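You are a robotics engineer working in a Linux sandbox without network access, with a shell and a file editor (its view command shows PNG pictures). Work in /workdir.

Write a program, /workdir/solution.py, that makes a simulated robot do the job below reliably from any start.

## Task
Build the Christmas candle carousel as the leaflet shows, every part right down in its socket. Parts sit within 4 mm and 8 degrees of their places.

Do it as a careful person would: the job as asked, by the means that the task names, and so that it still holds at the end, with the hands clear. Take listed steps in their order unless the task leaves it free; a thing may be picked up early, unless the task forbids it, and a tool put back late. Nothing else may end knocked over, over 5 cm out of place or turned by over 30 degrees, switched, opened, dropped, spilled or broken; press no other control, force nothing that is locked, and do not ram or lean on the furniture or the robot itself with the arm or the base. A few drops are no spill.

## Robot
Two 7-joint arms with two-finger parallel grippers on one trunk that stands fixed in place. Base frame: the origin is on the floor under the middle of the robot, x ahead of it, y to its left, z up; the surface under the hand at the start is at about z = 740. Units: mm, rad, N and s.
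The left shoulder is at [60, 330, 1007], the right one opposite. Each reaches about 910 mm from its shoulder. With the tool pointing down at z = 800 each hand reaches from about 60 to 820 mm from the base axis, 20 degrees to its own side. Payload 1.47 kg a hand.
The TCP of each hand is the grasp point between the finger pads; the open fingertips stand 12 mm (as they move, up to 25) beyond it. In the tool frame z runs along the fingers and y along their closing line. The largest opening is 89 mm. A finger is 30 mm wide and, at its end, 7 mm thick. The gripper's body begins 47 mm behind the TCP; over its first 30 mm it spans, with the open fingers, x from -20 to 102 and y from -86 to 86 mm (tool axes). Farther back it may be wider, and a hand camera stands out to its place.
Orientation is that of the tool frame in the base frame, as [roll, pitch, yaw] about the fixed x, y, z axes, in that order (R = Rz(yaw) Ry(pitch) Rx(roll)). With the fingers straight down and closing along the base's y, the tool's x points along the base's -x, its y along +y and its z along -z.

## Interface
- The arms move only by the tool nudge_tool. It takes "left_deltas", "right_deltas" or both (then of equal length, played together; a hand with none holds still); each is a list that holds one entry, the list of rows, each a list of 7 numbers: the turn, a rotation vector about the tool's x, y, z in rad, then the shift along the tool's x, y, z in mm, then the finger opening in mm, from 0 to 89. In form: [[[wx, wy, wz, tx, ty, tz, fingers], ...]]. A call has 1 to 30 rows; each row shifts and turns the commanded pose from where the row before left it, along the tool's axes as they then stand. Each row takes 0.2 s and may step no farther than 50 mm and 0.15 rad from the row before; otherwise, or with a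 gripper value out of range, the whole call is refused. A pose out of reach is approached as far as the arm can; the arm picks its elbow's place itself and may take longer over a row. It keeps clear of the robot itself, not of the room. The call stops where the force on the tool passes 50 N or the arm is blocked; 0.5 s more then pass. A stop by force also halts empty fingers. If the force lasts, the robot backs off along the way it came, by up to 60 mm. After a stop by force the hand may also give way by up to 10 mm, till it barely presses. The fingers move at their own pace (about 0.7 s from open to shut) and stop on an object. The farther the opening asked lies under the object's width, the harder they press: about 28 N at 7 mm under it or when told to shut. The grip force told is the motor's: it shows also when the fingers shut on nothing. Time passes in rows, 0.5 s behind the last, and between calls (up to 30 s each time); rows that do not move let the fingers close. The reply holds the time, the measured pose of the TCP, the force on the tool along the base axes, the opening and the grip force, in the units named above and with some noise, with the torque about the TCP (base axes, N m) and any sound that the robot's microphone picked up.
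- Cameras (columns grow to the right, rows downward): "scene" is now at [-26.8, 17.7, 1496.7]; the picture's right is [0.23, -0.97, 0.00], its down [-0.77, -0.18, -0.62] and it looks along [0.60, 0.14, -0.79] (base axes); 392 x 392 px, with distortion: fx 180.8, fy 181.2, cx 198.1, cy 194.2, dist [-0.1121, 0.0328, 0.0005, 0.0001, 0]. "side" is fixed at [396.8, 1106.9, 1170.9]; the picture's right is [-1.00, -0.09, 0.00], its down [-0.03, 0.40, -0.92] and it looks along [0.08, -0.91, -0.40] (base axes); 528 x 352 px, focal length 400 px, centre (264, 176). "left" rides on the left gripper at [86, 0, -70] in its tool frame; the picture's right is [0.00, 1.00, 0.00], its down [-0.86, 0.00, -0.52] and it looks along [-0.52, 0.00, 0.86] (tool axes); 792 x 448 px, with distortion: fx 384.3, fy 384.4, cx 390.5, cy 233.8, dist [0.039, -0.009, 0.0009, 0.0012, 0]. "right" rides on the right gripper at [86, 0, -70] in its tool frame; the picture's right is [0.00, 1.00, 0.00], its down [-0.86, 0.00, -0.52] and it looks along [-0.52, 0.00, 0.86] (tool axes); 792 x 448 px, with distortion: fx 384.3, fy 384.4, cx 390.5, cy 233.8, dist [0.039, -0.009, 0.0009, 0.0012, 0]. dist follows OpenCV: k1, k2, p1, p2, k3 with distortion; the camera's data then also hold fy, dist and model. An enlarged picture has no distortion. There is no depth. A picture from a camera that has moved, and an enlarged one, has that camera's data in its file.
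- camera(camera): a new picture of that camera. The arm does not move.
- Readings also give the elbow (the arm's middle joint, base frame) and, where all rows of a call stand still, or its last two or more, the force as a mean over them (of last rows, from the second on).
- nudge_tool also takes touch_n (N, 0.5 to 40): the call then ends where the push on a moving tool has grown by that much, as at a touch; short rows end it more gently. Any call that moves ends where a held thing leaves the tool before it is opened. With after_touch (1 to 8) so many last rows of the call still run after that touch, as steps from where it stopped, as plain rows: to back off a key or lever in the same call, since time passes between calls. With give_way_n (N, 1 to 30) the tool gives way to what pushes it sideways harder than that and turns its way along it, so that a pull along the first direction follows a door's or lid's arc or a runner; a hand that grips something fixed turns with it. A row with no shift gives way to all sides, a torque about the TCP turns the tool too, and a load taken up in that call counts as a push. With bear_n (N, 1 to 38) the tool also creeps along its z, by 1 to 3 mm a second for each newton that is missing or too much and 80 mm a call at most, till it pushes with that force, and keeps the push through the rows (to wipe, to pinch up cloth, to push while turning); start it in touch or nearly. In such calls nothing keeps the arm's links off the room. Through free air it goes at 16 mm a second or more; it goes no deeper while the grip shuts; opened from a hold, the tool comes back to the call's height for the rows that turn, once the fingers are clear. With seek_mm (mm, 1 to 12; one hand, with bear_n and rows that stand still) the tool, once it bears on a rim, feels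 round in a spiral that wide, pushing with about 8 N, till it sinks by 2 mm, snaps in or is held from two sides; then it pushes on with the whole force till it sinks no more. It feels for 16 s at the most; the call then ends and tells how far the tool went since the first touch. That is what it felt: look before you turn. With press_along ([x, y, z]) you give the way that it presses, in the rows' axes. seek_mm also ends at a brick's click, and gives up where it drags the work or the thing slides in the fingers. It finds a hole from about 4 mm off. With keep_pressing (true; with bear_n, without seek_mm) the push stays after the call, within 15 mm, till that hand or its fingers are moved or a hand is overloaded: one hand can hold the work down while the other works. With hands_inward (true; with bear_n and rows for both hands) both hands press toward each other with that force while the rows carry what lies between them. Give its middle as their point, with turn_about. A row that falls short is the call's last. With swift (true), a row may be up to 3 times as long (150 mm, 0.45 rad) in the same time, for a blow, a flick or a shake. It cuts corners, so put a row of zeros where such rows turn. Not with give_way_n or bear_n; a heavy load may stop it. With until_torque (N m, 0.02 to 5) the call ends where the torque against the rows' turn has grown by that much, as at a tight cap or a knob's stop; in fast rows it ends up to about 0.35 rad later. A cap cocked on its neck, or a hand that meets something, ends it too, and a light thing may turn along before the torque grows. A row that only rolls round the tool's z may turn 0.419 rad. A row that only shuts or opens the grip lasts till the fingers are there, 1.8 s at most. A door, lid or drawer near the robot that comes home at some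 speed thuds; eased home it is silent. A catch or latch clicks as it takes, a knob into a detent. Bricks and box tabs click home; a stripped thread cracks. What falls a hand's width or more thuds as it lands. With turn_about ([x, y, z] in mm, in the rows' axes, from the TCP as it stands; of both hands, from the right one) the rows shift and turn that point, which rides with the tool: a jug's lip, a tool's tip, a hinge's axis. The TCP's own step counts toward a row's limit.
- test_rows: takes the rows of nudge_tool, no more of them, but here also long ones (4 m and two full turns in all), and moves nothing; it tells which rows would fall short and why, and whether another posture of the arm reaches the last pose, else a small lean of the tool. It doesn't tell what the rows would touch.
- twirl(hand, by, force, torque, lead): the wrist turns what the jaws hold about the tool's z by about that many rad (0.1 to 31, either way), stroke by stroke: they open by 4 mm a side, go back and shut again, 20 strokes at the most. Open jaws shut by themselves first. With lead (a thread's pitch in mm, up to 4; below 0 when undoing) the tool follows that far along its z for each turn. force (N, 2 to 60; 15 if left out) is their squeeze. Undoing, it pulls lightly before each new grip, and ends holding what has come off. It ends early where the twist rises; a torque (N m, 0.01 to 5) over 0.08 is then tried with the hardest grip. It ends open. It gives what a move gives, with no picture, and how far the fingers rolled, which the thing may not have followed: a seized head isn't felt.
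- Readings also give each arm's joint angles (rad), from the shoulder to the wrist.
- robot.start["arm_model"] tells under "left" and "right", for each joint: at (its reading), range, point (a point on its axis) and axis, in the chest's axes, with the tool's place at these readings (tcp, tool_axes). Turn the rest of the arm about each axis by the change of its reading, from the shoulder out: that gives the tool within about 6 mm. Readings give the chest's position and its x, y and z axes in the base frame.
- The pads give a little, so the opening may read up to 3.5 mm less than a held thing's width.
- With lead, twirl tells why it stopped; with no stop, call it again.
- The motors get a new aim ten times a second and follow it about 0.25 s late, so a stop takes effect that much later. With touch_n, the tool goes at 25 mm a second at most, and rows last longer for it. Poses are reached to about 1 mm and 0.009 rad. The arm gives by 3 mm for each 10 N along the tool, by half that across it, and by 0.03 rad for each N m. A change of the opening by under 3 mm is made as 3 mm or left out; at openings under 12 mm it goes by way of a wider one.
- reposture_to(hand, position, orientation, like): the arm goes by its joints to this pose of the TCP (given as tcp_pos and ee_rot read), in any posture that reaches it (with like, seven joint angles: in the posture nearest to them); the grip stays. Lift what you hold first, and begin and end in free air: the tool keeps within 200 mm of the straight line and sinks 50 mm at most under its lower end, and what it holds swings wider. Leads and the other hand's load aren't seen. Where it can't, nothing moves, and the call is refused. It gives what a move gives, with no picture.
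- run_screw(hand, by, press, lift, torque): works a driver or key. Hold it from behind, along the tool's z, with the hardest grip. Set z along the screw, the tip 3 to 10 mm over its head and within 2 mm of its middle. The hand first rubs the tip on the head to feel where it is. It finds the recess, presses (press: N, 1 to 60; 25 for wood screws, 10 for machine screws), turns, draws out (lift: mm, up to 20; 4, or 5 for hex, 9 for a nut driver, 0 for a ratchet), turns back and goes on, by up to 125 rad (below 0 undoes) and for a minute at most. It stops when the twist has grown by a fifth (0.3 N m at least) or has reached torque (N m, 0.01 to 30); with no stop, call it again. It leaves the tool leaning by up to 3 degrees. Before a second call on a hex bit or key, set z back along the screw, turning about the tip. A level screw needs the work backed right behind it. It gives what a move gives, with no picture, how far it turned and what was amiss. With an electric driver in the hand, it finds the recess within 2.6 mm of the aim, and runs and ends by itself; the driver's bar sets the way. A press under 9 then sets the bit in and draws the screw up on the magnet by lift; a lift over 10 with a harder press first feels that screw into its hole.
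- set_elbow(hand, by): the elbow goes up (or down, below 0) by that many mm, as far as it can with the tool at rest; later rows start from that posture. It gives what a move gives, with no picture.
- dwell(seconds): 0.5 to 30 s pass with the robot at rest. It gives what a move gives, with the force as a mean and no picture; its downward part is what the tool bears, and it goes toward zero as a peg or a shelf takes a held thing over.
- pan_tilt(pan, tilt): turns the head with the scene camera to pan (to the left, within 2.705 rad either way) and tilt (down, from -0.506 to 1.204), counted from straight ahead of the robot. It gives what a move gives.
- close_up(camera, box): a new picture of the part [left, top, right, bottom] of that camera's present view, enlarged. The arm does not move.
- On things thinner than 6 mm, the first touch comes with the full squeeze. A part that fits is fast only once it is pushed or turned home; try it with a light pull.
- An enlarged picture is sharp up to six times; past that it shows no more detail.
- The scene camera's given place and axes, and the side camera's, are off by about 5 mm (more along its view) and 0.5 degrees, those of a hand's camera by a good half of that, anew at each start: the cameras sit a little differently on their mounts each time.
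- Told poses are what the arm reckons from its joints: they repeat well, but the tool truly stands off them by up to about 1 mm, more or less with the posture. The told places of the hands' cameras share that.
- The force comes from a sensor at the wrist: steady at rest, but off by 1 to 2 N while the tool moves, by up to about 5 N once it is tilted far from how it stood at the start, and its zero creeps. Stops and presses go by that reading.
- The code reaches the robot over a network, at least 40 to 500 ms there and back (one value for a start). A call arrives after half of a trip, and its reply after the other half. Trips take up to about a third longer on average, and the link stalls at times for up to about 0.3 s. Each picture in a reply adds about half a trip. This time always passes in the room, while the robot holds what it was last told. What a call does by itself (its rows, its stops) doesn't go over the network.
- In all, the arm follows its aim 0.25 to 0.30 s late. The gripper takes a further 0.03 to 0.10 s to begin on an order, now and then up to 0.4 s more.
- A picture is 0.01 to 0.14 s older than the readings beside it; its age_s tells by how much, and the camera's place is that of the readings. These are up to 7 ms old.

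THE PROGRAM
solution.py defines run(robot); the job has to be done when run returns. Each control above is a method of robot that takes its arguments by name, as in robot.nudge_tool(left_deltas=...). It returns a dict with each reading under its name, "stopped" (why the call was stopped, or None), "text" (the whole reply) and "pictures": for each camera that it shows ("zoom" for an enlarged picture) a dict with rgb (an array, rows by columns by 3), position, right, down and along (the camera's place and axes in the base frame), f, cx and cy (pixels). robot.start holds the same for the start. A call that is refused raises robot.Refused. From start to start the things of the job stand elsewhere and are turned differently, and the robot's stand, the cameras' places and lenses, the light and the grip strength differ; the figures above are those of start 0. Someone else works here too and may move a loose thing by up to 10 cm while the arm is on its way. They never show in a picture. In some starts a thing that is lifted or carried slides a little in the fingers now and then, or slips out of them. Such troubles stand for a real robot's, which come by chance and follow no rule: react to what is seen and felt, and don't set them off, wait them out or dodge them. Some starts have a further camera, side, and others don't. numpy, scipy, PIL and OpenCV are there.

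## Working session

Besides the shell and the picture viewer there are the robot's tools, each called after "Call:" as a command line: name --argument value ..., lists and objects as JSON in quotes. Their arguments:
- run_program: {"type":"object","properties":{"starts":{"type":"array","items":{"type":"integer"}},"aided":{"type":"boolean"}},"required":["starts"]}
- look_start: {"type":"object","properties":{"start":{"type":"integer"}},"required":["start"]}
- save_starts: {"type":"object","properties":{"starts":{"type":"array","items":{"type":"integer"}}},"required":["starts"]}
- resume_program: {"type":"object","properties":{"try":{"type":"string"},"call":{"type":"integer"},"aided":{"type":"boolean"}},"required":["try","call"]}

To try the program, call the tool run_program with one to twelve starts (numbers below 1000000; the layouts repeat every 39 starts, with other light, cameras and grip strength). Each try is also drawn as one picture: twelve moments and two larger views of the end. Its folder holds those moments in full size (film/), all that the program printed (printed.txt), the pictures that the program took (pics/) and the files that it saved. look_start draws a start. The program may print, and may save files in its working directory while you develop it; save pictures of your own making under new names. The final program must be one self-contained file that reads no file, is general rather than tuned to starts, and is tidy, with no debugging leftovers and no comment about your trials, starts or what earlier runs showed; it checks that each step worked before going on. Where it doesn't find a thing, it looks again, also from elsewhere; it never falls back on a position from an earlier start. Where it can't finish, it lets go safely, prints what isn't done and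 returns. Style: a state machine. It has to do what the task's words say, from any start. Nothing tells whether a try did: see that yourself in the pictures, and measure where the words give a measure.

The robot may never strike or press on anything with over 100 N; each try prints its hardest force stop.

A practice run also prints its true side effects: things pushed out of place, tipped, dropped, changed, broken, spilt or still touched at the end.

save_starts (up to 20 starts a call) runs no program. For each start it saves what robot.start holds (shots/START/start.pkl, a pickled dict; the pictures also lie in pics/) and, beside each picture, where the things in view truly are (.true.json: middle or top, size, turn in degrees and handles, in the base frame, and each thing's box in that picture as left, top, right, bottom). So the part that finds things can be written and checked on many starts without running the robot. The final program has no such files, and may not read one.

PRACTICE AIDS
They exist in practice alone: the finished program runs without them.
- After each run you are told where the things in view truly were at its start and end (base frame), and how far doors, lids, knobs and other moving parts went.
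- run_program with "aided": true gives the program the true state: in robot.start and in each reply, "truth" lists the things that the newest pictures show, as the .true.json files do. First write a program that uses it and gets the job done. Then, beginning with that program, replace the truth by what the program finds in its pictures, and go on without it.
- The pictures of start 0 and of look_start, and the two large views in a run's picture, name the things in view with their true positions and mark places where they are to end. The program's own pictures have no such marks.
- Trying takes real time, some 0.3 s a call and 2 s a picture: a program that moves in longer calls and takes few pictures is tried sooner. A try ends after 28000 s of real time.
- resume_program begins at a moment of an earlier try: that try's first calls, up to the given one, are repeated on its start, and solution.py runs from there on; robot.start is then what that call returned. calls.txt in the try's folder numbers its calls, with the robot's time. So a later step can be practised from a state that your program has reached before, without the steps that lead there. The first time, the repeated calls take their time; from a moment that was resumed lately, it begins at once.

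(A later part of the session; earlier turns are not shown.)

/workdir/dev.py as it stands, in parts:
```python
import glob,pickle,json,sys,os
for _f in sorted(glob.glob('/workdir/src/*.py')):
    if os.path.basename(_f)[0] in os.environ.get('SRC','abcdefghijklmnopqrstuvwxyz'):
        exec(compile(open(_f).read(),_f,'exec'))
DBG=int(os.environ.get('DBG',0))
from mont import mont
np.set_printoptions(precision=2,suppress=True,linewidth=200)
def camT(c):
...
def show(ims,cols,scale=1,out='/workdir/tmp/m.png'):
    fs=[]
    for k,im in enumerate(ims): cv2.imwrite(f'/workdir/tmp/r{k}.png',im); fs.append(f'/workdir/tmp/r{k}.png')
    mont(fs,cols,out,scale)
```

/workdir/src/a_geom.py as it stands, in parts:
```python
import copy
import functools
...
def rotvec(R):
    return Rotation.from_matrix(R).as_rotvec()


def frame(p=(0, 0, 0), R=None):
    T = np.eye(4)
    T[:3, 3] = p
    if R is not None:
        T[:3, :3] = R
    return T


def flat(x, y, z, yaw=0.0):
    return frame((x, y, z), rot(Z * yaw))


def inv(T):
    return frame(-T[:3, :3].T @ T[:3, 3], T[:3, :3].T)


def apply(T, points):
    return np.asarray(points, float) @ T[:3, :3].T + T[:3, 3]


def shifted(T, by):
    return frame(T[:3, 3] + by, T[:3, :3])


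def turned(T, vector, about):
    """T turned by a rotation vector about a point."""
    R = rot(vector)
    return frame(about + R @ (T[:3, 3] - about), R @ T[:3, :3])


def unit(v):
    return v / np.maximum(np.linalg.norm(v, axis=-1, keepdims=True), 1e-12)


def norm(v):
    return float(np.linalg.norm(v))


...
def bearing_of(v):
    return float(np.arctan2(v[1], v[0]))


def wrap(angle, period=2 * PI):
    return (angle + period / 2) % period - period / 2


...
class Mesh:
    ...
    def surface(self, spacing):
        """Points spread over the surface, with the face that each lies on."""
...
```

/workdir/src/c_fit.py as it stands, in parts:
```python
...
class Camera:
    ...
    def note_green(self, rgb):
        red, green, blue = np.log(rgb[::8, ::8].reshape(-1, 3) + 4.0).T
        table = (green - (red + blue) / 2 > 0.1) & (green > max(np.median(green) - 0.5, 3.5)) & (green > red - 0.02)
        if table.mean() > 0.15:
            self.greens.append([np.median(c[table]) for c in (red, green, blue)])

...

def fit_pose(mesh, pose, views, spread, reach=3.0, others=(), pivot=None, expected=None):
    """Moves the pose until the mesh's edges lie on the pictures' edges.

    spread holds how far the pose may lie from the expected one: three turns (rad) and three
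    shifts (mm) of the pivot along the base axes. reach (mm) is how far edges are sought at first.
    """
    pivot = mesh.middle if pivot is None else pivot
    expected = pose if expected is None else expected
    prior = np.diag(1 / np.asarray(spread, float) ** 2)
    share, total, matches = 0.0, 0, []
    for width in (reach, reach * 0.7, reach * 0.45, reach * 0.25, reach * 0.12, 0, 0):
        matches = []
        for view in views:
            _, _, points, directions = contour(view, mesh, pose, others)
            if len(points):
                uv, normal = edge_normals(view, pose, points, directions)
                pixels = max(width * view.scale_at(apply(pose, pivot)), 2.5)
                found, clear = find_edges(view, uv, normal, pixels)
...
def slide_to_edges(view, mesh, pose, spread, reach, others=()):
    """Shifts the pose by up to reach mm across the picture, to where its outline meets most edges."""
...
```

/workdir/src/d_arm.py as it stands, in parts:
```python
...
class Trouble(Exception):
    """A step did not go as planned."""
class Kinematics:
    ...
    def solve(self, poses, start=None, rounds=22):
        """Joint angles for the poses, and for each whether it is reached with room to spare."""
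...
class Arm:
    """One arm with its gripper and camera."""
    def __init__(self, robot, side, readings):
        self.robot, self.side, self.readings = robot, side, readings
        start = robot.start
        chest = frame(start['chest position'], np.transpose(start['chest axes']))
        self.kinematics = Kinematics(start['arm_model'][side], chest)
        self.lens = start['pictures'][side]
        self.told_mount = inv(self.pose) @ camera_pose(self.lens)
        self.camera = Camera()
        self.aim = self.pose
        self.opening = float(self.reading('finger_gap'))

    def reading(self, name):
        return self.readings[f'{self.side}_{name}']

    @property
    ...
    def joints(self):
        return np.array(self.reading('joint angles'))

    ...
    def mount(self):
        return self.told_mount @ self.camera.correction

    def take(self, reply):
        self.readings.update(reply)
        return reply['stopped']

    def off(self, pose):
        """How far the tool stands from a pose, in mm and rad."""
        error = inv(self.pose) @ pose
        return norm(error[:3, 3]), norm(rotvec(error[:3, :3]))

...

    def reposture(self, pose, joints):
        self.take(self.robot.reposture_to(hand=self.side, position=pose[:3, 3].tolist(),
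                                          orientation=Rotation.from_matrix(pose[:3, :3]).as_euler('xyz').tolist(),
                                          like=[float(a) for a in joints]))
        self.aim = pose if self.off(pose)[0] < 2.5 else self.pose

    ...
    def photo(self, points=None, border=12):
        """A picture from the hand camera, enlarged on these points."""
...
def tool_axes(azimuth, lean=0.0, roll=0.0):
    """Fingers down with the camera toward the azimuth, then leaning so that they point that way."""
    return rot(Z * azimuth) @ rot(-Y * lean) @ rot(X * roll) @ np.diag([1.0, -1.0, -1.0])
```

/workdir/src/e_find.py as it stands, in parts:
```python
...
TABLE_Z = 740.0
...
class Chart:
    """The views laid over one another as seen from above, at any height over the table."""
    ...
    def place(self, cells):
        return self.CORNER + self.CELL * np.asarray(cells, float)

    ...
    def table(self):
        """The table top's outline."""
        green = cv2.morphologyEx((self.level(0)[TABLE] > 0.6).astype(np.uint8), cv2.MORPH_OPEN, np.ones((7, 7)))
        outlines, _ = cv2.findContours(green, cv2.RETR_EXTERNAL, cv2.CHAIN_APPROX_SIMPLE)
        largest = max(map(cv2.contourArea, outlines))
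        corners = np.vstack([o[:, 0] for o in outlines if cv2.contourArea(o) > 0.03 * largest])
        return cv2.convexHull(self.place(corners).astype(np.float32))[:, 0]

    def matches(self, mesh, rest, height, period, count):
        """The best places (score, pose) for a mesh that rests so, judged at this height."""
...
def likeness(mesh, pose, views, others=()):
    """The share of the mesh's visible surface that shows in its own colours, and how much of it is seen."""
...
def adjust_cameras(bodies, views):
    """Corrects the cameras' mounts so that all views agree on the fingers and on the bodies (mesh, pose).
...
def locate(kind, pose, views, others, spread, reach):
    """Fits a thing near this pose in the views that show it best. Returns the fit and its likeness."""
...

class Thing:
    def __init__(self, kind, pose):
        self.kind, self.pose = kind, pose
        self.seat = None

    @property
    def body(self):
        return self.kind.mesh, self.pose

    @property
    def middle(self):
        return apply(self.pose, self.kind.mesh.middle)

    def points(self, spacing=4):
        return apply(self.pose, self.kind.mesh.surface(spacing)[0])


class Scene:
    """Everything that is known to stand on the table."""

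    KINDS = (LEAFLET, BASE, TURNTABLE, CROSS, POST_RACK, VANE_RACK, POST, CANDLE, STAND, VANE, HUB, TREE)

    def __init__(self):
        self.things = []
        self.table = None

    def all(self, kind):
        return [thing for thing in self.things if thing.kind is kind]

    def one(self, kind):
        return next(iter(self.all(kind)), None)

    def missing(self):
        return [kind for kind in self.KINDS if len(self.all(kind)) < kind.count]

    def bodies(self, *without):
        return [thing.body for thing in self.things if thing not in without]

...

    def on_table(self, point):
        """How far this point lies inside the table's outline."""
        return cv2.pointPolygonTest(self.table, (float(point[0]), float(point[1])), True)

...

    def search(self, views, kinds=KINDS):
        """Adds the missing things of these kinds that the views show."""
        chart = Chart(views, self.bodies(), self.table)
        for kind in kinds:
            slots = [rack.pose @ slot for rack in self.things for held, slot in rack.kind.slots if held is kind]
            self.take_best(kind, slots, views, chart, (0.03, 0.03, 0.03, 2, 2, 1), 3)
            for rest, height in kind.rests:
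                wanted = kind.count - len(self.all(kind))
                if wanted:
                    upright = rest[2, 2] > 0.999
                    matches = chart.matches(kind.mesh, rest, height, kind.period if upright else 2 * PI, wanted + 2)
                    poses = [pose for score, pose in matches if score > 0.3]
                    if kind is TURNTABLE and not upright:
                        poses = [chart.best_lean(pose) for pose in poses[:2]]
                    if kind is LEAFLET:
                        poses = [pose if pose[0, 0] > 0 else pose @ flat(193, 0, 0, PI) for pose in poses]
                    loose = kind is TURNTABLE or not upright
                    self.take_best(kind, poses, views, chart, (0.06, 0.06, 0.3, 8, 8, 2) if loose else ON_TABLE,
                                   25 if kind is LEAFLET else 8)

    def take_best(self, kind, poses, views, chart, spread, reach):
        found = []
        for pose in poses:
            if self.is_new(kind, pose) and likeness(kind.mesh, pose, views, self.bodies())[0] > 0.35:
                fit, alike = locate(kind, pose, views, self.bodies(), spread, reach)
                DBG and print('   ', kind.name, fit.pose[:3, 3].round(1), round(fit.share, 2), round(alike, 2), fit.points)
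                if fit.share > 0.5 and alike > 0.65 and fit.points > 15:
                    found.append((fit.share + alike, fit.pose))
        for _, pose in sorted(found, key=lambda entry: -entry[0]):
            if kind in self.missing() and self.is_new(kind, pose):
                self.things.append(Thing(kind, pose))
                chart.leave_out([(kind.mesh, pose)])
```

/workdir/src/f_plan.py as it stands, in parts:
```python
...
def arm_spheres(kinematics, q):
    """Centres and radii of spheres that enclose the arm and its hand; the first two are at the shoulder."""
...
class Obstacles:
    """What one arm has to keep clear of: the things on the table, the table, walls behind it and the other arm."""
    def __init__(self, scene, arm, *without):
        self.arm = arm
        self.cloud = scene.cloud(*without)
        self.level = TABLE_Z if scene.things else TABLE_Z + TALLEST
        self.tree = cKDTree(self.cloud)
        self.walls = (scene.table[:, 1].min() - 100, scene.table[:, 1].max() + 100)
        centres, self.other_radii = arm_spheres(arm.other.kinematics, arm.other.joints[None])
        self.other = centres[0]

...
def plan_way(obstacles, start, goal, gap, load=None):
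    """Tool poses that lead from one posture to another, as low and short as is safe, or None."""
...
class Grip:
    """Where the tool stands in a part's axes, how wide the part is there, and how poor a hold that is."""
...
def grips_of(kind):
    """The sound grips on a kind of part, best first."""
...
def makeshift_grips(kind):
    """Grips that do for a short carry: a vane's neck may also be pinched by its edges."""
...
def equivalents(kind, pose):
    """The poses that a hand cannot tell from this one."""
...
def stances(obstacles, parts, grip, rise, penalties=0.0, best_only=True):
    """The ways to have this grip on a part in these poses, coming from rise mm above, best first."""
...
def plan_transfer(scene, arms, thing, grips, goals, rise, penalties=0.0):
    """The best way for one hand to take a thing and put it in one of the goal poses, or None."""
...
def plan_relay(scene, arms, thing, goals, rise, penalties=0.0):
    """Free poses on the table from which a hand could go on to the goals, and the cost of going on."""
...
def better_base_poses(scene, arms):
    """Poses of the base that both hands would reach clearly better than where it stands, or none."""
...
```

```bash
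cd /workdir; python - <<'EOF'
import re
def sub(f,a,b):
    s=open(f).read(); assert s.count(a)==1,(f,a,s.count(a)); open(f,'w').write(s.replace(a,b))
sub('src/c_fit.py',"pivot=None, expected=None):","pivot=None, expected=None, axes=np.eye(3)):")
sub('src/c_fit.py',"shifts (mm) of the pivot along the base axes.","shifts (mm) of the pivot along the axes.")
sub('src/c_fit.py',"    prior = np.diag(1 / np.asarray(spread, float) ** 2)\n","    axes = np.kron(np.eye(2), axes)\n    prior = axes @ np.diag(1 / np.asarray(spread, float) ** 2) @ axes.T\n")
sub('src/d_arm.py',"""        self.opening = float(self.reading('finger_gap'))
""","""        self.opening = float(self.reading('finger_gap'))
        self.other = None
        self.parked = None
        self.held, self.hold = None, None
""")
sub('src/d_arm.py',"""    def reposture(self""","""    def settle(self, pose, tolerance=0.3):
        \"\"\"Comes closely to a pose. Small steps are lost in the joints' play, so each try starts farther off.\"\"\"
        for _ in range(4):
            stopped = self.move(shifted(pose, (2, 2, 4)), pose, still=1)
            self.aim = self.pose
            note('   settle', (self.pose[:3, 3] - pose[:3, 3]).round(2), round(self.off(pose)[1], 4))  # DBG
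            if stopped or norm((self.pose - pose)[:2, 3]) < tolerance:
                return stopped
        return None

    def press(self, direction, force, **options):
        stopped = self.move(still=5, bear_n=force, press_along=(direction @ self.aim[:3, :3]).tolist(), **options)
        self.aim = self.pose
        return stopped

    def reposture(self""")
sub('src/d_arm.py',"""        self.readings.update(reply)
""","""        self.readings.update(reply)
        if self.held:
            self.held.pose = self.pose @ self.hold
""")
sub('src/e_find.py',"""                DBG and print('   ', kind.name, fit.pose[:3, 3].round(1), round(fit.share, 2), round(alike, 2), fit.points)
""","""                DBG > 1 and note('   ', kind.name, fit.pose[:3, 3].round(1), round(fit.share, 2), round(alike, 2), fit.points)  # DBG
""")
sub('src/e_find.py',"""class Thing:
    def __init__(self, kind, pose):
        self.kind, self.pose = kind, pose
        self.seat = None
""",'''def nearest_fit(kind, seat, pose):
    """The seat turned about its axis as near to the pose as the part's shape allows."""
    yaw = bearing_of((inv(seat) @ pose)[:3, 0])
    return seat @ flat(0, 0, 0, yaw - wrap(yaw, kind.period) if kind in (CROSS, VANE) else yaw)


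def misfit(kind, seat, pose):
    """How far a part is from sitting in a seat, in mm and rad."""
    error = inv(nearest_fit(kind, seat, pose)) @ pose
    middle = kind.mesh.middle
    return max(norm(error[:3, 3]), norm(apply(error, middle) - middle)), norm(rotvec(error[:3, :3]))


class Thing:
    """A thing on the table; a part that is built in also knows its holder and which seat of it it has."""

    def __init__(self, kind, pose):
        self.kind, self.pose = kind, pose
        self.holder, self.seat = None, None

    def __str__(self):
        return f'{self.kind.name} at {self.middle.round().astype(int).tolist()}'

    @property
    def spread(self):
        """How far its pose may be off, by the way in which it stands."""
        standing = self.pose[2, 2] > 0.998 and self.pose[2, 3] < TABLE_Z + 3 and self.kind is not TURNTABLE
        return (0.005, 0.005, 0.2, 8, 8, 0.8) if standing else (0.04, 0.04, 0.2, 8, 8, 1)
''')
sub('src/e_find.py',"""    def on_table(self, point):""",'''    def riders(self, holder):
        return [rider for thing in self.things if thing.holder is holder for rider in (thing, *self.riders(thing))]

    def move(self, thing, pose):
        """Gives a thing a new pose; what is built into it goes along."""
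        motion = pose @ inv(thing.pose)
        for rider in self.riders(thing):
            rider.pose = motion @ rider.pose
        thing.pose = pose

    def loose(self, kind):
        return [thing for thing in self.all(kind) if not thing.holder]

    def free_seats(self, kind):
        """The poses of the seats for this kind that are still empty, by their numbers."""
        holder = self.one(SEATS[kind].holder) if kind in SEATS else None
        if not holder or not (holder.holder or holder.kind is BASE):
            return {}
        taken = [thing.seat for thing in self.all(kind)]
        return {k: holder.pose @ pose for k, pose in enumerate(SEATS[kind].poses) if k not in taken}

    def assign(self, thing):
        """Notes the seat in which a part sits, if it does."""
        thing.holder, thing.seat = None, None
        for k, seat in self.free_seats(thing.kind).items():
            distance, angle = misfit(thing.kind, seat, thing.pose)
            if distance < 3.2 and angle < 0.11:
                thing.holder, thing.seat = self.one(SEATS[thing.kind].holder), k

    def on_table(self, point):''')
sub('src/e_find.py',"""    def search(self, views, kinds=KINDS):
        \"\"\"Adds the missing things of these kinds that the views show.\"\"\"
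        chart = Chart(views, self.bodies(), self.table)
        for kind in kinds:
            slots = [rack.pose @ slot for rack in self.things for held, slot in rack.kind.slots if held is kind]
            self.take_best(kind, slots, views, chart, (0.03, 0.03, 0.03, 2, 2, 1), 3)
""","""    def review(self, views, *held):
        \"\"\"Looks for each thing where it was, and forgets it if it is no longer there.\"\"\"
        for thing in sorted(self.things, key=lambda thing: self.KINDS.index(thing.kind)):
            others = self.bodies(thing)
            if thing not in held and likeness(*thing.body, views, others)[1] > 0.1:
                fit, alike = locate(thing.kind, thing.pose, views, others, thing.spread, 5)
                note('   review', thing, (fit.pose - thing.pose)[:3, 3].round(1), round(fit.share, 2), round(alike, 2))  # DBG
                if fit.share > 0.45 and alike > 0.55:
                    self.move(thing, fit.pose)
                else:
                    self.things.remove(thing)
        for thing in sorted(self.things, key=lambda thing: self.KINDS.index(thing.kind)):
            if thing not in held:
                self.assign(thing)

    def search(self, views):
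        \"\"\"Adds the missing things that the views show.\"\"\"
        chart = Chart(views, self.bodies(), self.table)
        for kind in self.missing():
            slots = [rack.pose @ slot for rack in self.things for held, slot in rack.kind.slots if held is kind]
            self.take_best(kind, [*self.free_seats(kind).values(), *slots], views, chart, (0.03, 0.03, 0.03, 2, 2, 1), 3)
""")
sub('src/e_find.py',"""                self.things.append(Thing(kind, pose))
""","""                self.things.append(Thing(kind, pose))
                self.assign(self.things[-1])
""")
sub('src/e_find.py',"POST, CANDLE, STAND, VANE, HUB, TREE)","POST, CANDLE, STAND, HUB, VANE, TREE)")
sub('src/f_plan.py',"""        self.walls = (scene.table[:, 1].min() - 100, scene.table[:, 1].max() + 100)
        centres, self.other_radii = arm_spheres(arm.other.kinematics, arm.other.joints[None])
""","""        across = np.array([-np.inf, np.inf]) if scene.table is None else scene.table[:, 1]
        self.walls = (across.min() - 100, across.max() + 100)
        other = arm.other
        centres, self.other_radii = arm_spheres(other.kinematics, np.array([other.joints if other.parked is None
                                                                           else other.parked]))
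""")
sub('dev.py',"DBG=int(os.environ.get('DBG',0))","DBG=int(os.environ.get('DBG',0))\ndef note(*a):\n    if DBG: print(*a)")
EOF
cat > src/g_work.py <<'EOF'


# ---------------------------------------------------------------- moving and looking

PARKING = {'left': (330, 420, 1130), 'right': (330, -420, 1130)}
# Where each hand's camera looks over the table from: x, y, azimuth and downward pitch in degrees.
OUTLOOKS = {
    'left': [(430, 470, 0, 90), (720, 450, 0, 90), (560, 480, 100, 80), (580, 170, -90, 90), (560, 170, 0, 70)],
    'right': [(430, -330, 0, 90), (740, -300, 0, 90), (560, -380, -100, 80), (600, -60, 90, 90), (560, -60, 0, 70)]}
IN_HAND = (0.02, 0.04, 0.02, 1.5, 0.5, 1.5)


def glide(arm, *poses, **options):
    """A move that has to arrive."""
    stopped = arm.move(*poses, **options)
    if stopped or arm.off(poses[-1])[0] > 4:
        raise Trouble(f'the {arm.side} hand did not arrive: {stopped or "out of reach"}')


def travel(scene, arm, pose, posture, opening=None):
    """Takes a hand through the air to a pose, once the other arm is out of the way."""
    if arm.other.parked is not None:
        park(scene, arm.other)
    load = apply(arm.hold, arm.held.kind.mesh.surface(6)[0]) if arm.held else None
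    way = plan_way(Obstacles(scene, arm, arm.held), arm.joints, posture, max(arm.gap, opening or 0), load)
    if way is None:
        raise Trouble(f'there is no free way for the {arm.side} hand')
    glide(arm, *way[:-1], pose, step=48, turn=0.145, opening=opening)
    note('   travel', arm.side, len(way), (arm.joints - posture).round(2), np.round(arm.off(pose), 3))  # DBG


def park(scene, arm):
    pose = frame(PARKING[arm.side], tool_axes(0))
    if arm.off(pose)[0] > 10 or arm.parked is None:
        travel(scene, arm, pose, arm.kinematics.solve([pose])[0][0], None if arm.held else 14)
        arm.parked = arm.joints


def look_over_table(scene, arms):
    views = []
    for arm in arms:
        for x, y, azimuth, pitch in OUTLOOKS[arm.side]:
            R = tool_axes(np.radians(azimuth), np.radians(pitch - 59))
            pose = frame((x, y, 1180) - R @ arm.mount[:3, 3], R)
            travel(scene, arm, pose, arm.kinematics.solve([pose])[0][0], None if arm.held else 14)
            views.append(arm.photo())
            arm.camera.note_green(views[-1].rgb)
    return views


def first_survey(scene, arms):
    views = look_over_table(scene, arms)
    chart = Chart(views)
    landmarks = [(kind.mesh, chart.matches(kind.mesh, *kind.rests[0], kind.period, 1)[0][1])
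                 for kind in (BASE, CROSS, HUB, VANE_RACK)]
    adjust_cameras(landmarks, views)
    scene.table = Chart(views).table()
    scene.search(views)


def check_surroundings(scene, view, *known):
    """Raises Trouble if the view shows that a thing is no longer where it was."""
    for thing in scene.things:
        if thing not in known and thing.kind is not LEAFLET:
            alike, amount = likeness(*thing.body, [view], scene.bodies(thing))
            amount > 0.03 and alike < 0.7 and note('   around', thing, round(alike, 2), round(amount, 2))  # DBG
            if amount > 0.12 and alike < 0.25:
                raise Trouble(f'the {thing} has been moved')


def find_again(scene, thing, views, reach, spread=None, pivot=None):
    """Measures a thing in close views, or raises Trouble if it is not there."""
    others = scene.bodies(thing)
    spread = spread or thing.spread
    if reach > 3:
        fit, alike = locate(thing.kind, thing.pose, views, others, spread, reach)
    else:
        fit = fit_pose(*thing.body, views, spread, reach, others, pivot)
        alike = likeness(thing.kind.mesh, fit.pose, views, others)[0]
    note('   found', thing, (fit.pose - thing.pose)[:3, 3].round(2), np.degrees(rotvec(fit.pose[:3, :3] @ thing.pose[:3, :3].T)).round(1), 'z', fit.pose[2, 3].round(2), round(fit.share, 2), round(alike, 2), fit.points)  # DBG
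    if fit.share < 0.4 or alike < 0.4:
        raise Trouble(f'the {thing} is not where it was')
    scene.move(thing, fit.pose)


def measure_hold(scene, arm, view):
    """Finds how the held part sits in the fingers, even after it has slid."""
    thing, axes = arm.held, view.tool[:3, :3]
    mesh, others = thing.kind.mesh, scene.bodies(thing)
    pinch = apply(inv(arm.hold), (0, 0, 15))
    expected = view.tool @ arm.hold
    fit = fit_pose(mesh, expected, [view], IN_HAND, 1.5, others, pinch, axes=axes)
    if fit.share < 0.6:
        starts = [turned(expected, axes[:, 1] * a, apply(expected, pinch)) for a in np.arange(-0.4, 0.41, 0.1)]
        starts = [slide_to_edges(view, mesh, pose, (0, 0, 0, 5, 5, 5), 10, others) for pose in starts]
        fits = [fit_pose(mesh, pose, [view], 3 * np.array(IN_HAND), 3, others, pinch, axes=axes) for pose in starts]
        fit = max(fit, *fits, key=lambda fit: fit.share)
    hold = inv(view.tool) @ fit.pose
    note('   hold', (apply(hold, pinch) - apply(arm.hold, pinch)).round(2), np.degrees(rotvec(hold[:3, :3] @ arm.hold[:3, :3].T)).round(1), 'y', apply(hold, pinch)[1].round(2), hold[1, 3].round(2), round(fit.share, 2), round(likeness(mesh, fit.pose, [view], others)[0], 2), fit.points)  # DBG
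    if fit.share < 0.4:
        raise Trouble(f'the {thing.kind.name} is not to be seen in the hand')
    arm.hold, thing.pose = hold, fit.pose
EOF
cat > src/h_job.py <<'EOF'


# ---------------------------------------------------------------- the job

class State(enum.Enum):
    START = enum.auto()
    SURVEY = enum.auto()
    CHOOSE = enum.auto()
    PICK = enum.auto()
    CARRY = enum.auto()
    INSERT = enum.auto()
    SET_DOWN = enum.auto()
    RELEASE = enum.auto()
    RECOVER = enum.auto()
    INSPECT = enum.auto()
    GIVE_UP = enum.auto()
    DONE = enum.auto()


class Job:
    """The state machine: each state is a method that returns the next state."""

    HOVER = 25.0

    def __init__(self, robot):
        readings = dict(robot.start)
        self.arms = [Arm(robot, side, readings) for side in PARKING]
        self.arms[0].other, self.arms[1].other = self.arms[::-1]
        self.scene = Scene()
        self.plan = None
        self.seat = None
        self.relay = False
        self.setbacks = 0

    def step(self, state):
        try:
            return getattr(self, state.name.lower())()
        except Trouble as trouble:
            print(f'{state.name}: {trouble}')
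            self.setbacks += 1
            return State.RECOVER if self.setbacks < 3 else State.GIVE_UP

    def start(self):
        for arm in self.arms:
            glide(arm, shifted(arm.pose, Z * max(0, 1080 - arm.pose[2, 3])))
        for arm in self.arms:
            park(self.scene, arm)
        return State.SURVEY

    def survey(self):
        scene = self.scene
        if scene.table is None:
            first_survey(scene, self.arms)
        else:
            views = look_over_table(scene, self.arms)
            scene.review(views, *[arm.held for arm in self.arms])
            scene.search(views)
        note('   scene', *[f'{t}{"*" if t.holder else ""};' for t in scene.things])  # DBG
        lacking = [kind.name for kind in scene.missing() if kind is BASE or kind in SEATS]
        if lacking:
            raise Trouble(f'not all found: {", ".join(lacking)}')
        return State.CARRY if any(arm.held for arm in self.arms) else State.CHOOSE

    def goals(self, kind):
        """The poses to which a part of this kind may go next, and the number of each one's seat."""
        seats = self.scene.free_seats(kind)
        if kind is not VANE:
            shoulders = np.array([arm.kinematics.shoulder for arm in self.arms])
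            k = max(seats, key=lambda k: np.linalg.norm(seats[k][:3, 3] - shoulders, axis=1).min())
            seats = {k: seats[k]}
        return zip(*[(pose, k) for k, seat in seats.items() for pose in equivalents(kind, seat)])

    def choose(self):
        scene, arms = self.scene, self.arms
        kind = next((kind for kind in SEATS if scene.loose(kind)), None)
        if kind is None:
            return State.INSPECT
        base = scene.one(BASE)
        if not scene.riders(base):
            for pose in better_base_poses(scene, arms)[:1]:
                self.relay, self.plan = True, plan_transfer(scene, arms, base, grips_of(BASE), equivalents(BASE, pose), 30)
                if self.plan:
                    return State.PICK
        goals, _ = self.goals(kind)
        rise = SEATS[kind].depth + self.HOVER
        for thing in scene.loose(kind):
            self.relay, self.plan = False, plan_transfer(scene, arms, thing, grips_of(kind), goals, rise)
            if self.plan:
                return State.PICK
        for thing in scene.loose(kind):
            poses, costs = plan_relay(scene, arms, thing, goals, rise)
            poses = [shifted(pose, 2 * Z) for pose in poses]
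            self.relay, self.plan = True, poses and plan_transfer(scene, arms, thing, makeshift_grips(kind), poses, 30, costs)
            if self.plan:
                return State.PICK
        raise Trouble(f'no hand can take a {kind.name} to its seat')

    def pick(self):
        scene, plan = self.scene, self.plan
        arm, thing, grip = plan.arm, plan.thing, plan.grip
        note('   plan', thing, arm.side, 'relay' * self.relay, 'lean', round(np.degrees(np.arctan2(grip.pose[2, 0], -grip.pose[2, 2]))), 'cost', round(plan.cost, 1))  # DBG
        if thing.kind.period == 0:
            thing.pose = plan.pick.part
        travel(scene, arm, shifted(plan.pick.tool, Z * plan.pick.rise), plan.pick.above, grip.opening)
        view = arm.photo()
        find_again(scene, thing, [view], 8)
        check_surroundings(scene, view, thing)
        tool = nearest_fit(thing.kind, thing.pose, plan.pick.part) @ grip.pose
        glide(arm, shifted(tool, Z * (plan.pick.rise - 6)))
        stopped = arm.move(tool, step=5, touch_n=6)
        note('   down', (arm.pose - tool)[:3, 3].round(2), arm.force, stopped)  # DBG
        if stopped and arm.off(tool)[0] > 2.5:
            raise Trouble(f'the fingers met something over the {thing}')
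        arm.grip(max(0.0, grip.width - 8), still=3)
        note('   grip', arm.gap, round(grip.width, 1), arm.reading('grasp_force'), arm.force)  # DBG
        if not -4 < arm.gap - grip.width < 2.5:
            raise Trouble(f'the fingers did not shut on the {thing}')
        hold = inv(arm.pose) @ thing.pose
        arm.held, arm.hold = thing, hold
        glide(arm, shifted(arm.aim, Z * plan.pick.rise), step=8)
        note('   lifted', arm.gap, arm.force)  # DBG
        measure_hold(scene, arm, arm.photo(thing.points()))
        return State.SET_DOWN if self.relay else State.CARRY

    def carry(self):
        scene, arm = self.scene, self.plan.arm
        thing, seats = arm.held, SEATS[arm.held.kind]
        goals, numbers = self.goals(thing.kind)
        grip = Grip(inv(arm.hold), self.plan.grip.width, self.plan.grip.opening, 0)
        places = stances(Obstacles(scene, arm, thing), goals, grip, seats.depth + self.HOVER)
        if not places:
            raise Trouble(f'the {thing.kind.name} cannot reach its seat as it is held')
        self.plan.place, self.seat = places[0], numbers[places[0].index]
        travel(scene, arm, shifted(places[0].tool, Z * places[0].rise), places[0].above)
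        return State.INSERT

    def insert(self):
        scene, arm = self.scene, self.plan.arm
        thing, kind, seats = arm.held, arm.held.kind, SEATS[arm.held.kind]
        holder = scene.one(seats.holder)

        def tool_at(height):
            seat = nearest_fit(kind, holder.pose @ seats.poses[self.seat], thing.pose)
            return seat @ frame(Z * height) @ inv(arm.hold)

        def miss():
            return (thing.pose - holder.pose @ seats.poses[self.seat])[:3, 3]

        view = arm.photo()
        measure_hold(scene, arm, view)
        find_again(scene, holder, [view], 8)
        check_surroundings(scene, view, thing, holder)
        for _ in range(3):
            arm.settle(tool_at(seats.depth + 3))
            view = arm.photo(np.vstack([thing.points(), (holder.pose @ seats.poses[self.seat])[:3, 3] + 30 * unit(np.array(list(itertools.product((-1, 1), repeat=3))))]))
            measure_hold(scene, arm, view)
            find_again(scene, holder, [view], 1.5)
            note('   miss', miss().round(2))  # DBG
            if norm(miss()[:2]) < 0.4:
                break
        stopped = arm.move(tool_at(-2), step=1.5, touch_n=4)
        note('   in', miss().round(2), arm.force, stopped)  # DBG
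        if miss()[2] > seats.depth - 3:
            stopped = arm.press(-Z, 10, seek_mm=3)
            note('   seek', miss().round(2), arm.force, stopped, arm.readings['text'][:400])  # DBG
        stopped = arm.press(-Z, 12)
        note('   press', miss().round(2), arm.force, stopped, arm.readings['text'][:200])  # DBG
        if miss()[2] > 1.5:
            stopped = arm.press(-Z, 30)
            note('   press2', miss().round(2), arm.force, stopped)  # DBG
        if miss()[2] > 3:
            raise Trouble(f'the {kind.name} does not go in')
        return State.RELEASE

    def set_down(self):
        scene, plan = self.scene, self.plan
        arm, thing = plan.arm, plan.thing
        tool = nearest_fit(thing.kind, plan.place.part, plan.place.tool @ arm.hold) @ inv(arm.hold)
        travel(scene, arm, shifted(tool, Z * plan.place.rise), plan.place.above)
        glide(arm, shifted(tool, 8 * Z))
        stopped = arm.move(shifted(tool, -2 * Z), step=2, touch_n=3)
        note('   down', (arm.pose - tool)[:3, 3].round(2), arm.force, stopped)  # DBG
        return State.RELEASE

    def release(self):
        scene, plan = self.scene, self.plan
        arm, thing = plan.arm, plan.thing
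        arm.held = None
        arm.grip(plan.grip.opening)
        glide(arm, shifted(arm.aim, Z * max(plan.place.rise, 35)), step=10)
        view = arm.photo()
        if not self.relay:
            find_again(scene, scene.one(SEATS[thing.kind].holder), [view], 3)
        find_again(scene, thing, [view], 6)
        scene.assign(thing)
        if not self.relay:  # DBG
            seat = scene.one(SEATS[thing.kind].holder).pose @ SEATS[thing.kind].poses[self.seat]  # DBG
            error = inv(nearest_fit(thing.kind, seat, thing.pose)) @ thing.pose  # DBG
            note('   seated', thing.kind.name, thing.seat, error[:3, 3].round(2), np.degrees(rotvec(error[:3, :3])).round(1))  # DBG
        if not self.relay and not thing.holder:
            raise Trouble(f'the {thing} does not sit right')
        return State.CHOOSE

    def recover(self):
        return State.GIVE_UP

    def inspect(self):
        for arm in self.arms:
            park(self.scene, arm)
        return State.DONE

    def give_up(self):
        return State.DONE


def run(robot):
    job, state = Job(robot), State.START
    while state is not State.DONE:
        checkpoint(job, state)  # DBG
        state = job.step(state)
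EOF
sed -i 's/^import copy$/import copy\nimport enum/' src/a_geom.py
cat > devrun.py <<'EOF'
import pickle,io,base64,zlib,time,traceback
DBG=1
np.set_printoptions(precision=2,suppress=True,linewidth=200)
def note(*a): print(*a,flush=True)
KINDS_BY_NAME={k.name:k for k in Scene.KINDS}
class Recorder:
    def __init__(s,robot,calls=0): s.robot=robot; s.start=robot.start; s.Refused=robot.Refused; s.log=[]; s.calls=calls; s.points=[]; s.t0=time.time()
    def __getattr__(s,name):
        def call(**kw):
            try: r=getattr(s.robot,name)(**kw)
            except s.Refused as e: s.calls+=1; s.log.append((name,kw,str(e))); raise
            s.calls+=1; k=dict(r); k['pictures']={c:{**p,'rgb':cv2.imencode('.png',p['rgb'])[1]} for c,p in r.get('pictures',{}).items()}
            s.log.append((name,kw,k)); return r
        return call
def freeze(job):
    class P(pickle.Pickler):
        def persistent_id(s,o):
            if isinstance(o,Kind): return ('kind',o.name)
            if o is REC: return ('robot',)
            if isinstance(o,State): return ('state',o.name)
            if isinstance(o,type) and globals().get(o.__name__) is o and o.__name__!='Rotation' and o.__name__!='cKDTree': return ('class',o.__name__)
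            if isinstance(o,np.ndarray) and o.ndim==3 and o.dtype==np.uint8: return ('blank',o.shape)
    b=io.BytesIO(); P(b,2).dump(job); return zlib.compress(b.getvalue())
def thaw(data):
    class U(pickle.Unpickler):
        def persistent_load(s,p):
            return {'kind':lambda:KINDS_BY_NAME[p[1]],'robot':lambda:REC,'state':lambda:State[p[1]],'class':lambda:globals()[p[1]],'blank':lambda:np.zeros(p[1],np.uint8)}[p[0]]()
    return U(io.BytesIO(zlib.decompress(data))).load()
def checkpoint(job,state):
    note(f'[{REC.calls}] {state.name} t={job.arms[0].readings["time_s"]:.0f} real={time.time()-REC.t0:.0f}')
    REC.points.append((REC.calls,state.name,freeze(job)))
    if STOP and STOP(job,state): raise SystemExit
RESUME=None; STOP=None; _run=run
def run(robot):
    global REC
    REC=Recorder(robot,RESUME[0] if RESUME else 0); first=REC.calls
    try:
        if RESUME:
            job,state=thaw(base64.b64decode(RESUME[2])),State[RESUME[1]]
            for k,v in vars(Job(REC) if 'arm_model' in REC.start else job).items(): vars(job).setdefault(k,v)
            while state is not State.DONE: checkpoint(job,state); state=job.step(state)
        else: _run(REC)
    except SystemExit: pass
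    except Exception: print(traceback.format_exc())
    finally: pickle.dump((first,REC.log,REC.points,dict(robot.start)),open('log.pkl','wb'))
    for k in range(40): print('.'*64)
EOF
cat > build.py <<'EOF'
"""build.py final | dev [RUNDIR CALL[:STATE]] [-x extra.py] [-s 'stop expr']"""
import glob,sys,pickle,base64
a=sys.argv[1:]
def opt(k):
    if k in a: i=a.index(k); v=a[i+1]; del a[i:i+2]; return v
extra,stop=opt('-x'),opt('-s')
s=''.join(open(f).read() for f in sorted(glob.glob('src/*.py')))
if a[0]=='final': s=''.join(l for l in s.splitlines(True) if not l.rstrip().endswith('# DBG'))
else:
    s+='\n\n'+open('devrun.py').read()
    if len(a)>1:
        pts=pickle.load(open(f'runs/{a[1]}/log.pkl','rb'))[2]; c,_,n=a[2].partition(':')
        p=[p for p in pts if p[0]==int(c) and p[1].startswith(n)][0]
        s+=f'\nRESUME={(p[0],p[1],base64.b64encode(p[2]).decode())!r}\n'; print('resume',p[:2])
    if stop: s+=f'\nSTOP=lambda job,state: {stop}\n'
    if extra: s+='\n'+open(extra).read()
open('solution.py','w').write(s); compile(s,'solution.py','exec'); print(len(s.splitlines()),'lines')
EOF
python build.py dev
cat > t17.py <<'EOF'
from dev import *
import time
for s in range(39):
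    st=pickle.load(open(f'shots/{s}/start.pkl','rb'))
    class R: start=st
    J=Job(R); out=[]
    for a in J.arms:
        q,ok=a.kinematics.solve([shifted(a.pose,Z*max(0,1080-a.pose[2,3]))],a.joints[None]); a.readings[a.side+'_joint angles']=q[0]
    for a in J.arms:
        T=frame(PARKING[a.side],tool_axes(0)); q=a.kinematics.solve([T])[0][0]
        w=plan_way(Obstacles(J.scene,a),a.joints,q,89); out.append(w and len(w)); a.readings[a.side+'_joint angles']=q; a.parked=q
    if s<2:
      for a in J.arms:
        for x,y,az,p in OUTLOOKS[a.side]:
            R_=tool_axes(np.radians(az),np.radians(p-59)); T=frame((x,y,1180)-R_@a.mount[:3,3],R_); q=a.kinematics.solve([T])[0][0]
            w=plan_way(Obstacles(J.scene,a),a.joints,q,14); out.append(w and len(w)); a.readings[a.side+'_joint angles']=q
    print(s,out,end='; ')
EOF
time python t17.py
```

```text
1858 lines
0 [30, 21, 7, 9, 19, 32, 19, 7, 11, 17, 32, 20]; 1 [23, 20, 7, 9, 19, 32, 20, 7, 11, 17, 32, 20]; 2 [21, 24]; 3 [24, 22]; 4 [24, 22]; 5 [24, 20]; 6 [24, 22]; 7 [21, 24]; 8 [25, 22]; 9 [30, 21]; 10 [21, 23]; 11 [22, 23]; 12 [22, 22]; 13 [24, 20]; 14 [23, None]; 15 [25, 22]; 16 [23, 24]; 17 [25, 23]; 18 [25, 22]; 19 [25, 23]; 20 [24, 21]; 21 [25, 22]; 22 [22, 23]; 23 [30, 21]; 24 [22, 23]; 25 [24, 21]; 26 [25, 23]; 27 [20, 24]; 28 [24, 21]; 29 [24, 20]; 30 [21, 23]; 31 [22, 24]; 32 [25, 22]; 33 [22, 22]; 34 [23, 21]; 35 [25, 22]; 36 [None, 22]; 37 [24, 22]; 38 [23, 21]; 
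real	0m2.838s
user	0m2.744s
sys	0m0.120s
```

Call:
run_program --starts '[0]'

```text
start 0: the program ran to its end; ended at 138 s after 49 calls; force stops 0; side effects: none; picture: runs/011_start0/film.png
truly, at the start (base frame, mm): carousel base middle [559.0, 158.0, 761.0], turned -78.0 degrees; carousel post middle [654.0, 509.0, 814.0], turned -74.0 degrees; small red candle middle [608.0, 496.0, 783.0], turned -74.0 degrees; carousel post middle [666.0, 464.0, 814.0], turned -74.0 degrees; small red candle middle [620.0, 452.0, 783.0], turned -74.0 degrees; carousel post middle [678.0, 420.0, 814.0], turned -74.0 degrees; small red candle middle [632.0, 407.0, 783.0], turned -74.0 degrees; carousel post middle [691.0, 376.0, 814.0], turned -74.0 degrees; small red candle middle [645.0, 363.0, 783.0], turned -74.0 degrees; carousel turntable middle [481.0, 387.0, 832.0], turned 96.0 degrees; little fir tree middle [354.0, -141.0, 769.0], turned -85.0 degrees; little fir tree middle [401.0, 76.0, 769.0], turned -96.0 degrees; little fir tree middle [377.0, -52.0, 769.0], turned 57.0 degrees; carousel cross middle [445.0, 568.0, 746.0], turned -48.0 degrees; carousel hub middle [429.0, -289.0, 750.0], turned 32.0 degrees; carousel vane middle [417.0, -169.0, 746.0], turned 73.0 degrees
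truly, at the end (base frame, mm): carousel base middle [559.0, 158.0, 761.0], turned -78.0 degrees; carousel post middle [654.0, 509.0, 814.0], turned -74.0 degrees; small red candle middle [608.0, 496.0, 783.0], turned -74.0 degrees; carousel post middle [666.0, 464.0, 814.0], turned -74.0 degrees; small red candle middle [620.0, 452.0, 783.0], turned -74.0 degrees; carousel post middle [678.0, 420.0, 814.0], turned -74.0 degrees; small red candle middle [632.0, 407.0, 783.0], turned -74.0 degrees; carousel post middle [691.0, 376.0, 814.0], turned -74.0 degrees; small red candle middle [645.0, 363.0, 783.0], turned -74.0 degrees; carousel turntable middle [559.0, 158.0, 853.0], turned 74.0 degrees; little fir tree middle [354.0, -141.0, 769.0], turned -85.0 degrees; little fir tree middle [401.0, 76.0, 769.0], turned -96.0 degrees; little fir tree middle [377.0, -52.0, 769.0], turned 57.0 degrees; carousel cross middle [445.0, 568.0, 746.0], turned -48.0 degrees; carousel hub middle [429.0, -289.0, 750.0], turned 32.0 degrees; carousel vane middle [417.0, -169.0, 746.0], turned 73.0 degrees
.............................
................................................................
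................................................................
................................................................
................................................................
................................................................
................................................................
................................................................
................................................................
................................................................
................................................................
................................................................
................................................................
................................................................
................................................................
................................................................
................................................................
................................................................
................................................................
................................................................
................................................................
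................................................................
................................................................
................................................................
................................................................
................................................................
................................................................
................................................................
................................................................
................................................................
................................................................
................................................................
................................................................
................................................................
................................................................
................................................................
................................................................
................................................................
................................................................
```

```bash
cd /workdir; sed -i "/print('.'\*64)/d" devrun.py; grep -v '^\.\.\.' runs/011_start0/printed.txt | cut -c1-330
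```

```text
[0] START t=0 real=0
   travel left 29 [ 0.06 -0.   -0.04  0.   -0.03  0.    0.03] [0.73 0.  ]
   travel right 21 [ 0.12 -0.01 -0.08  0.01 -0.04  0.    0.06] [1.36 0.  ]
[5] SURVEY t=20 real=12
   travel left 7 [ 0.21 -0.02 -0.16  0.01 -0.18 -0.03  0.14] [0.33 0.01]
   travel left 9 [ 0.09 -0.   -0.1   0.    0.02 -0.   -0.01] [1.07 0.  ]
   travel left 20 [ 0.15 -0.01 -0.17  0.01  0.03 -0.01 -0.02] [1.95 0.01]
   travel left 32 [-0.07 -0.    0.08  0.   -0.01 -0.01  0.01] [0.71 0.01]
   travel left 19 [-0.33 -0.02  0.29  0.01  0.08 -0.01 -0.06] [0.34 0.01]
   travel left 7 [ 0.21 -0.   -0.13 -0.01 -0.08  0.01  0.1 ] [0.99 0.01]
   travel right 7 [-0.11 -0.01  0.09 -0.    0.11  0.01 -0.08] [1.11 0.01]
   travel right 11 [-0.17  0.    0.18 -0.   -0.05  0.    0.03] [1.79 0.  ]
   travel right 17 [-0.04 -0.    0.05 -0.   -0.    0.01  0.  ] [2.24 0.  ]
   travel right 32 [-0.34  0.01  0.41  0.02 -0.11 -0.05  0.07] [1.27 0.01]
   travel right 19 [-0.44 -0.    0.43 -0.    0.02 -0.   -0.01] [1.07 0.  ]
   scene leaflet at [856, 22, 871]; base at [561, 158, 760]; turntable at [481, 387, 831]; cross at [445, 568, 744]; post rack at [650, 436, 749]; vane rack at [577, -134, 751]; post at [679, 421, 814]; post at [692, 376, 814]; post at [667, 465, 814]; post at [655, 509, 814]; candle at [645, 363, 783]; candle at [608, 496, 783]
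[28] CHOOSE t=76 real=71
[28] PICK t=76 real=71
   plan turntable at [481, 387, 831] left  lean 0 cost 0.5
   travel right 9 [ 0.19 -0.01 -0.12  0.   -0.07  0.    0.09] [1.49 0.01]
   travel left 6 [ 0.07 -0.   -0.07  0.   -0.01 -0.    0.01] [0.59 0.  ]
   found turntable at [481, 387, 831] [-0.94 -0.16  0.92] [-0.2  0.3 -0.1] z 739.3 0.84 0.96 885
   down [-0.3   0.39 -0.02] [ 0.1 -0.2 -0.1] None
   grip 4.8 4.7 26.5 [-0.2 -0.2 -0.2]
   lifted 4.8 [ 0.  -0.4 -1. ]
   hold [-0.65 -0.39  1.28] [-0.1  0.2 -0.1] y -0.39 0.09 0.84 0.96 873
[36] CARRY t=113 real=93
   travel left 5 [-0.15  0.    0.17  0.   -0.03 -0.    0.03] [0.42 0.01]
[37] INSERT t=117 real=96
   hold [ 0.25 -0.28 -1.07] [-0.1 -0.  -0. ] y -0.28 0.04 0.82 0.94 873
   found base at [561, 158, 760] [-1.3   0.37 -0.08] [ 0.1  0.1 -0. ] z 738.9 0.86 0.93 664
   settle [0.09 0.06 0.69] 0.0016
   hold [-0.24  0.13  0.66] [ 0. -0.  0.] y 0.13 0.06 0.84 0.95 873
   found base at [559, 159, 760] [-0.1  -0.2  -0.52] [ 0. -0. -0.] z 738.38 0.87 0.95 455
   miss [-0.12  0.64 27.56]
   settle [ 0.05  0.27 -0.64] 0.0016
   hold [-0.   -0.2  -0.29] [0. 0. 0.] y -0.2 -0.24 0.85 0.95 874
   found base at [559, 158, 759] [0.05 0.3  0.15] [ 0. -0.  0.] z 738.53 0.9 0.94 460
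   miss [ 0.15  0.49 26.5 ]
   settle [0.06 0.18 0.8 ] 0.0018
   hold [0.05 0.04 0.24] [-0. -0. -0.] y 0.04 -0.18 0.85 0.96 873
   found base at [559, 159, 760] [-0.12  0.    0.06] [0. 0. 0.] z 738.59 0.89 0.95 454
   miss [ 0.1   0.45 27.5 ]
   in [ 0.87 -0.    2.3 ] [ 0.  -0.4  0.3] stopped in row 20 (left hand): the force on the tool changed by as much as was asked; the commanded pose now lies on the row's line, as far along as the tool got
   press [ 3.06 -0.92  1.9 ] [-0.9 -0.3 11. ] None time_s: 131.6
left_tcp_pos: [562.0, 157.5, 932.6]
left_ee_rot: [-3.14, -0.002, -0.309]
left_force: [-0.9, -0.3, 11.0]
left_mean force: [-0.96, -0.1, 8.85]
left_ft_torque: [0.1, 0.08, 0.02]
left_finger
   press2 [  6.84  -2.89 -14.19] [ 0.2 -0.1 16.3] None
[47] RELEASE t=134 real=115
RELEASE: the left hand did not arrive: out of reach
[49] RECOVER t=137 real=118
[49] GIVE_UP t=137 real=118
```

```bash
cd /workdir; cat > lg.py <<'EOF'
import pickle,sys,numpy as np
np.set_printoptions(precision=2,suppress=True,linewidth=200)
first,log,pts,start=pickle.load(open(f'runs/{sys.argv[1]}/log.pkl','rb'))
a,b=int(sys.argv[2]),int(sys.argv[3]); full=len(sys.argv)>4
for i,(n,kw,r) in enumerate(log,first+1):
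    if a<=i<=b:
        h='right' if 'right_deltas' in kw or 'right' in (kw.get('hand'),kw.get('camera')) else 'left'
        o={k:(v if 'deltas' not in k else (len(v[0]),np.sum(v[0],0)[:6].round(2).tolist(),v[0][-1][6])) for k,v in kw.items()}
        if isinstance(r,str): print(i,n,o,'REFUSED',r); continue
        print(i,n,str(o)[:170],'|',r.get(h+'_tcp_pos'),r.get(h+'_ee_rot'),'F',r.get(h+'_force'),r.get(h+'_ft_torque'),r.get(h+'_finger_gap'),r.get(h+'_grasp_force'),r['stopped'])
        if full: print('    ',[l for l in r['text'].split('\n') if not l.startswith(('left_','right_','chest','head','time'))])
EOF
python lg.py 011_start0 43 49 f
```

```text
43 nudge_tool {'left_deltas': (3, [-0.0, 0.0, 0.0, -0.1, 0.21, -0.5], 0.0)} | [560.2, 158.5, 958.2] [-3.14, 0.005, -0.309] F [0.0, -0.4, -0.8] [0.07, 0.0, 0.01] 4.8 26.2 None
     ["left joints allow a turn about the tool's z of: [3.142, -2.967]"]
44 close_up {'camera': 'left', 'box': [79, 68, 695, 417]} | None None F None None None None None
     ['1.29 times; it has an f, cx and cy of its own']
45 nudge_tool {'left_deltas': (20, [-0.0, 0.0, 0.0, -0.0, 0.27, 29.5], 0.0), 'touch_n': 4} | [560.8, 158.1, 933.0] [-3.14, 0.004, -0.309] F [0.0, -0.4, 0.3] [0.05, -0.03, 0.01] 4.8 26.3 stopped in row 20 (left hand): the force on the tool changed by as much as was asked; the commanded pose now lies on the row's line, as far along as the tool got
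     ["left joints allow a turn about the tool's z of: [3.142, -2.967]", "stopped in row 20 (left hand): the force on the tool changed by as much as was asked; the commanded pose now lies on the row's line, as far along as the tool got"]
46 nudge_tool {'left_deltas': (5, [0.0, 0.0, 0.0, 0.0, 0.0, 0.0], 0.0), 'bear_n': 12, 'press_along': [0.003999989333341866, 0.0015926401752804843, 0.9999907317483523]} | [562.0, 157.5, 932.6] [-3.14, -0.002, -0.309] F [-0.9, -0.3, 11.0] [0.1, 0.08, 0.02] 4.8 26.2 None
     ["left joints allow a turn about the tool's z of: [3.142, -3.142]"]
47 nudge_tool {'left_deltas': (5, [0.0, 0.0, 0.0, 0.0, 0.0, 0.0], 0.0), 'bear_n': 30, 'press_along': [-0.0019999986666669333, 0.001592649731182057, 0.9999967317307428]} | [563.9, 156.5, 916.5] [-3.142, -0.014, -0.309] F [0.2, -0.1, 16.3] [0.13, 0.0, 0.01] 4.8 26.0 None
     ["left joints allow a turn about the tool's z of: [3.665, -3.142]"]
48 nudge_tool {'left_deltas': (2, [0.0, 0.0, 0.0, 0.0, 0.0, 0.0], 20.744077152714816)} | [563.6, 156.6, 916.5] [-3.14, -0.012, -0.309] F [-0.2, -0.5, 0.0] [0.09, -0.03, 0.0] 20.8 0.1 None
     ["left joints allow a turn about the tool's z of: [3.142, -3.142]"]
49 nudge_tool {'left_deltas': (5, [0.0, 0.0, 0.0, 0.69, 0.02, -49.0], 20.744077152714816)} | [560.8, 158.3, 953.1] [3.142, 0.005, -0.309] F [0.2, -0.7, -0.3] [0.11, 0.02, 0.0] 20.8 0.1 None
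     ["left joints allow a turn about the tool's z of: [3.142, -2.967]"]
```

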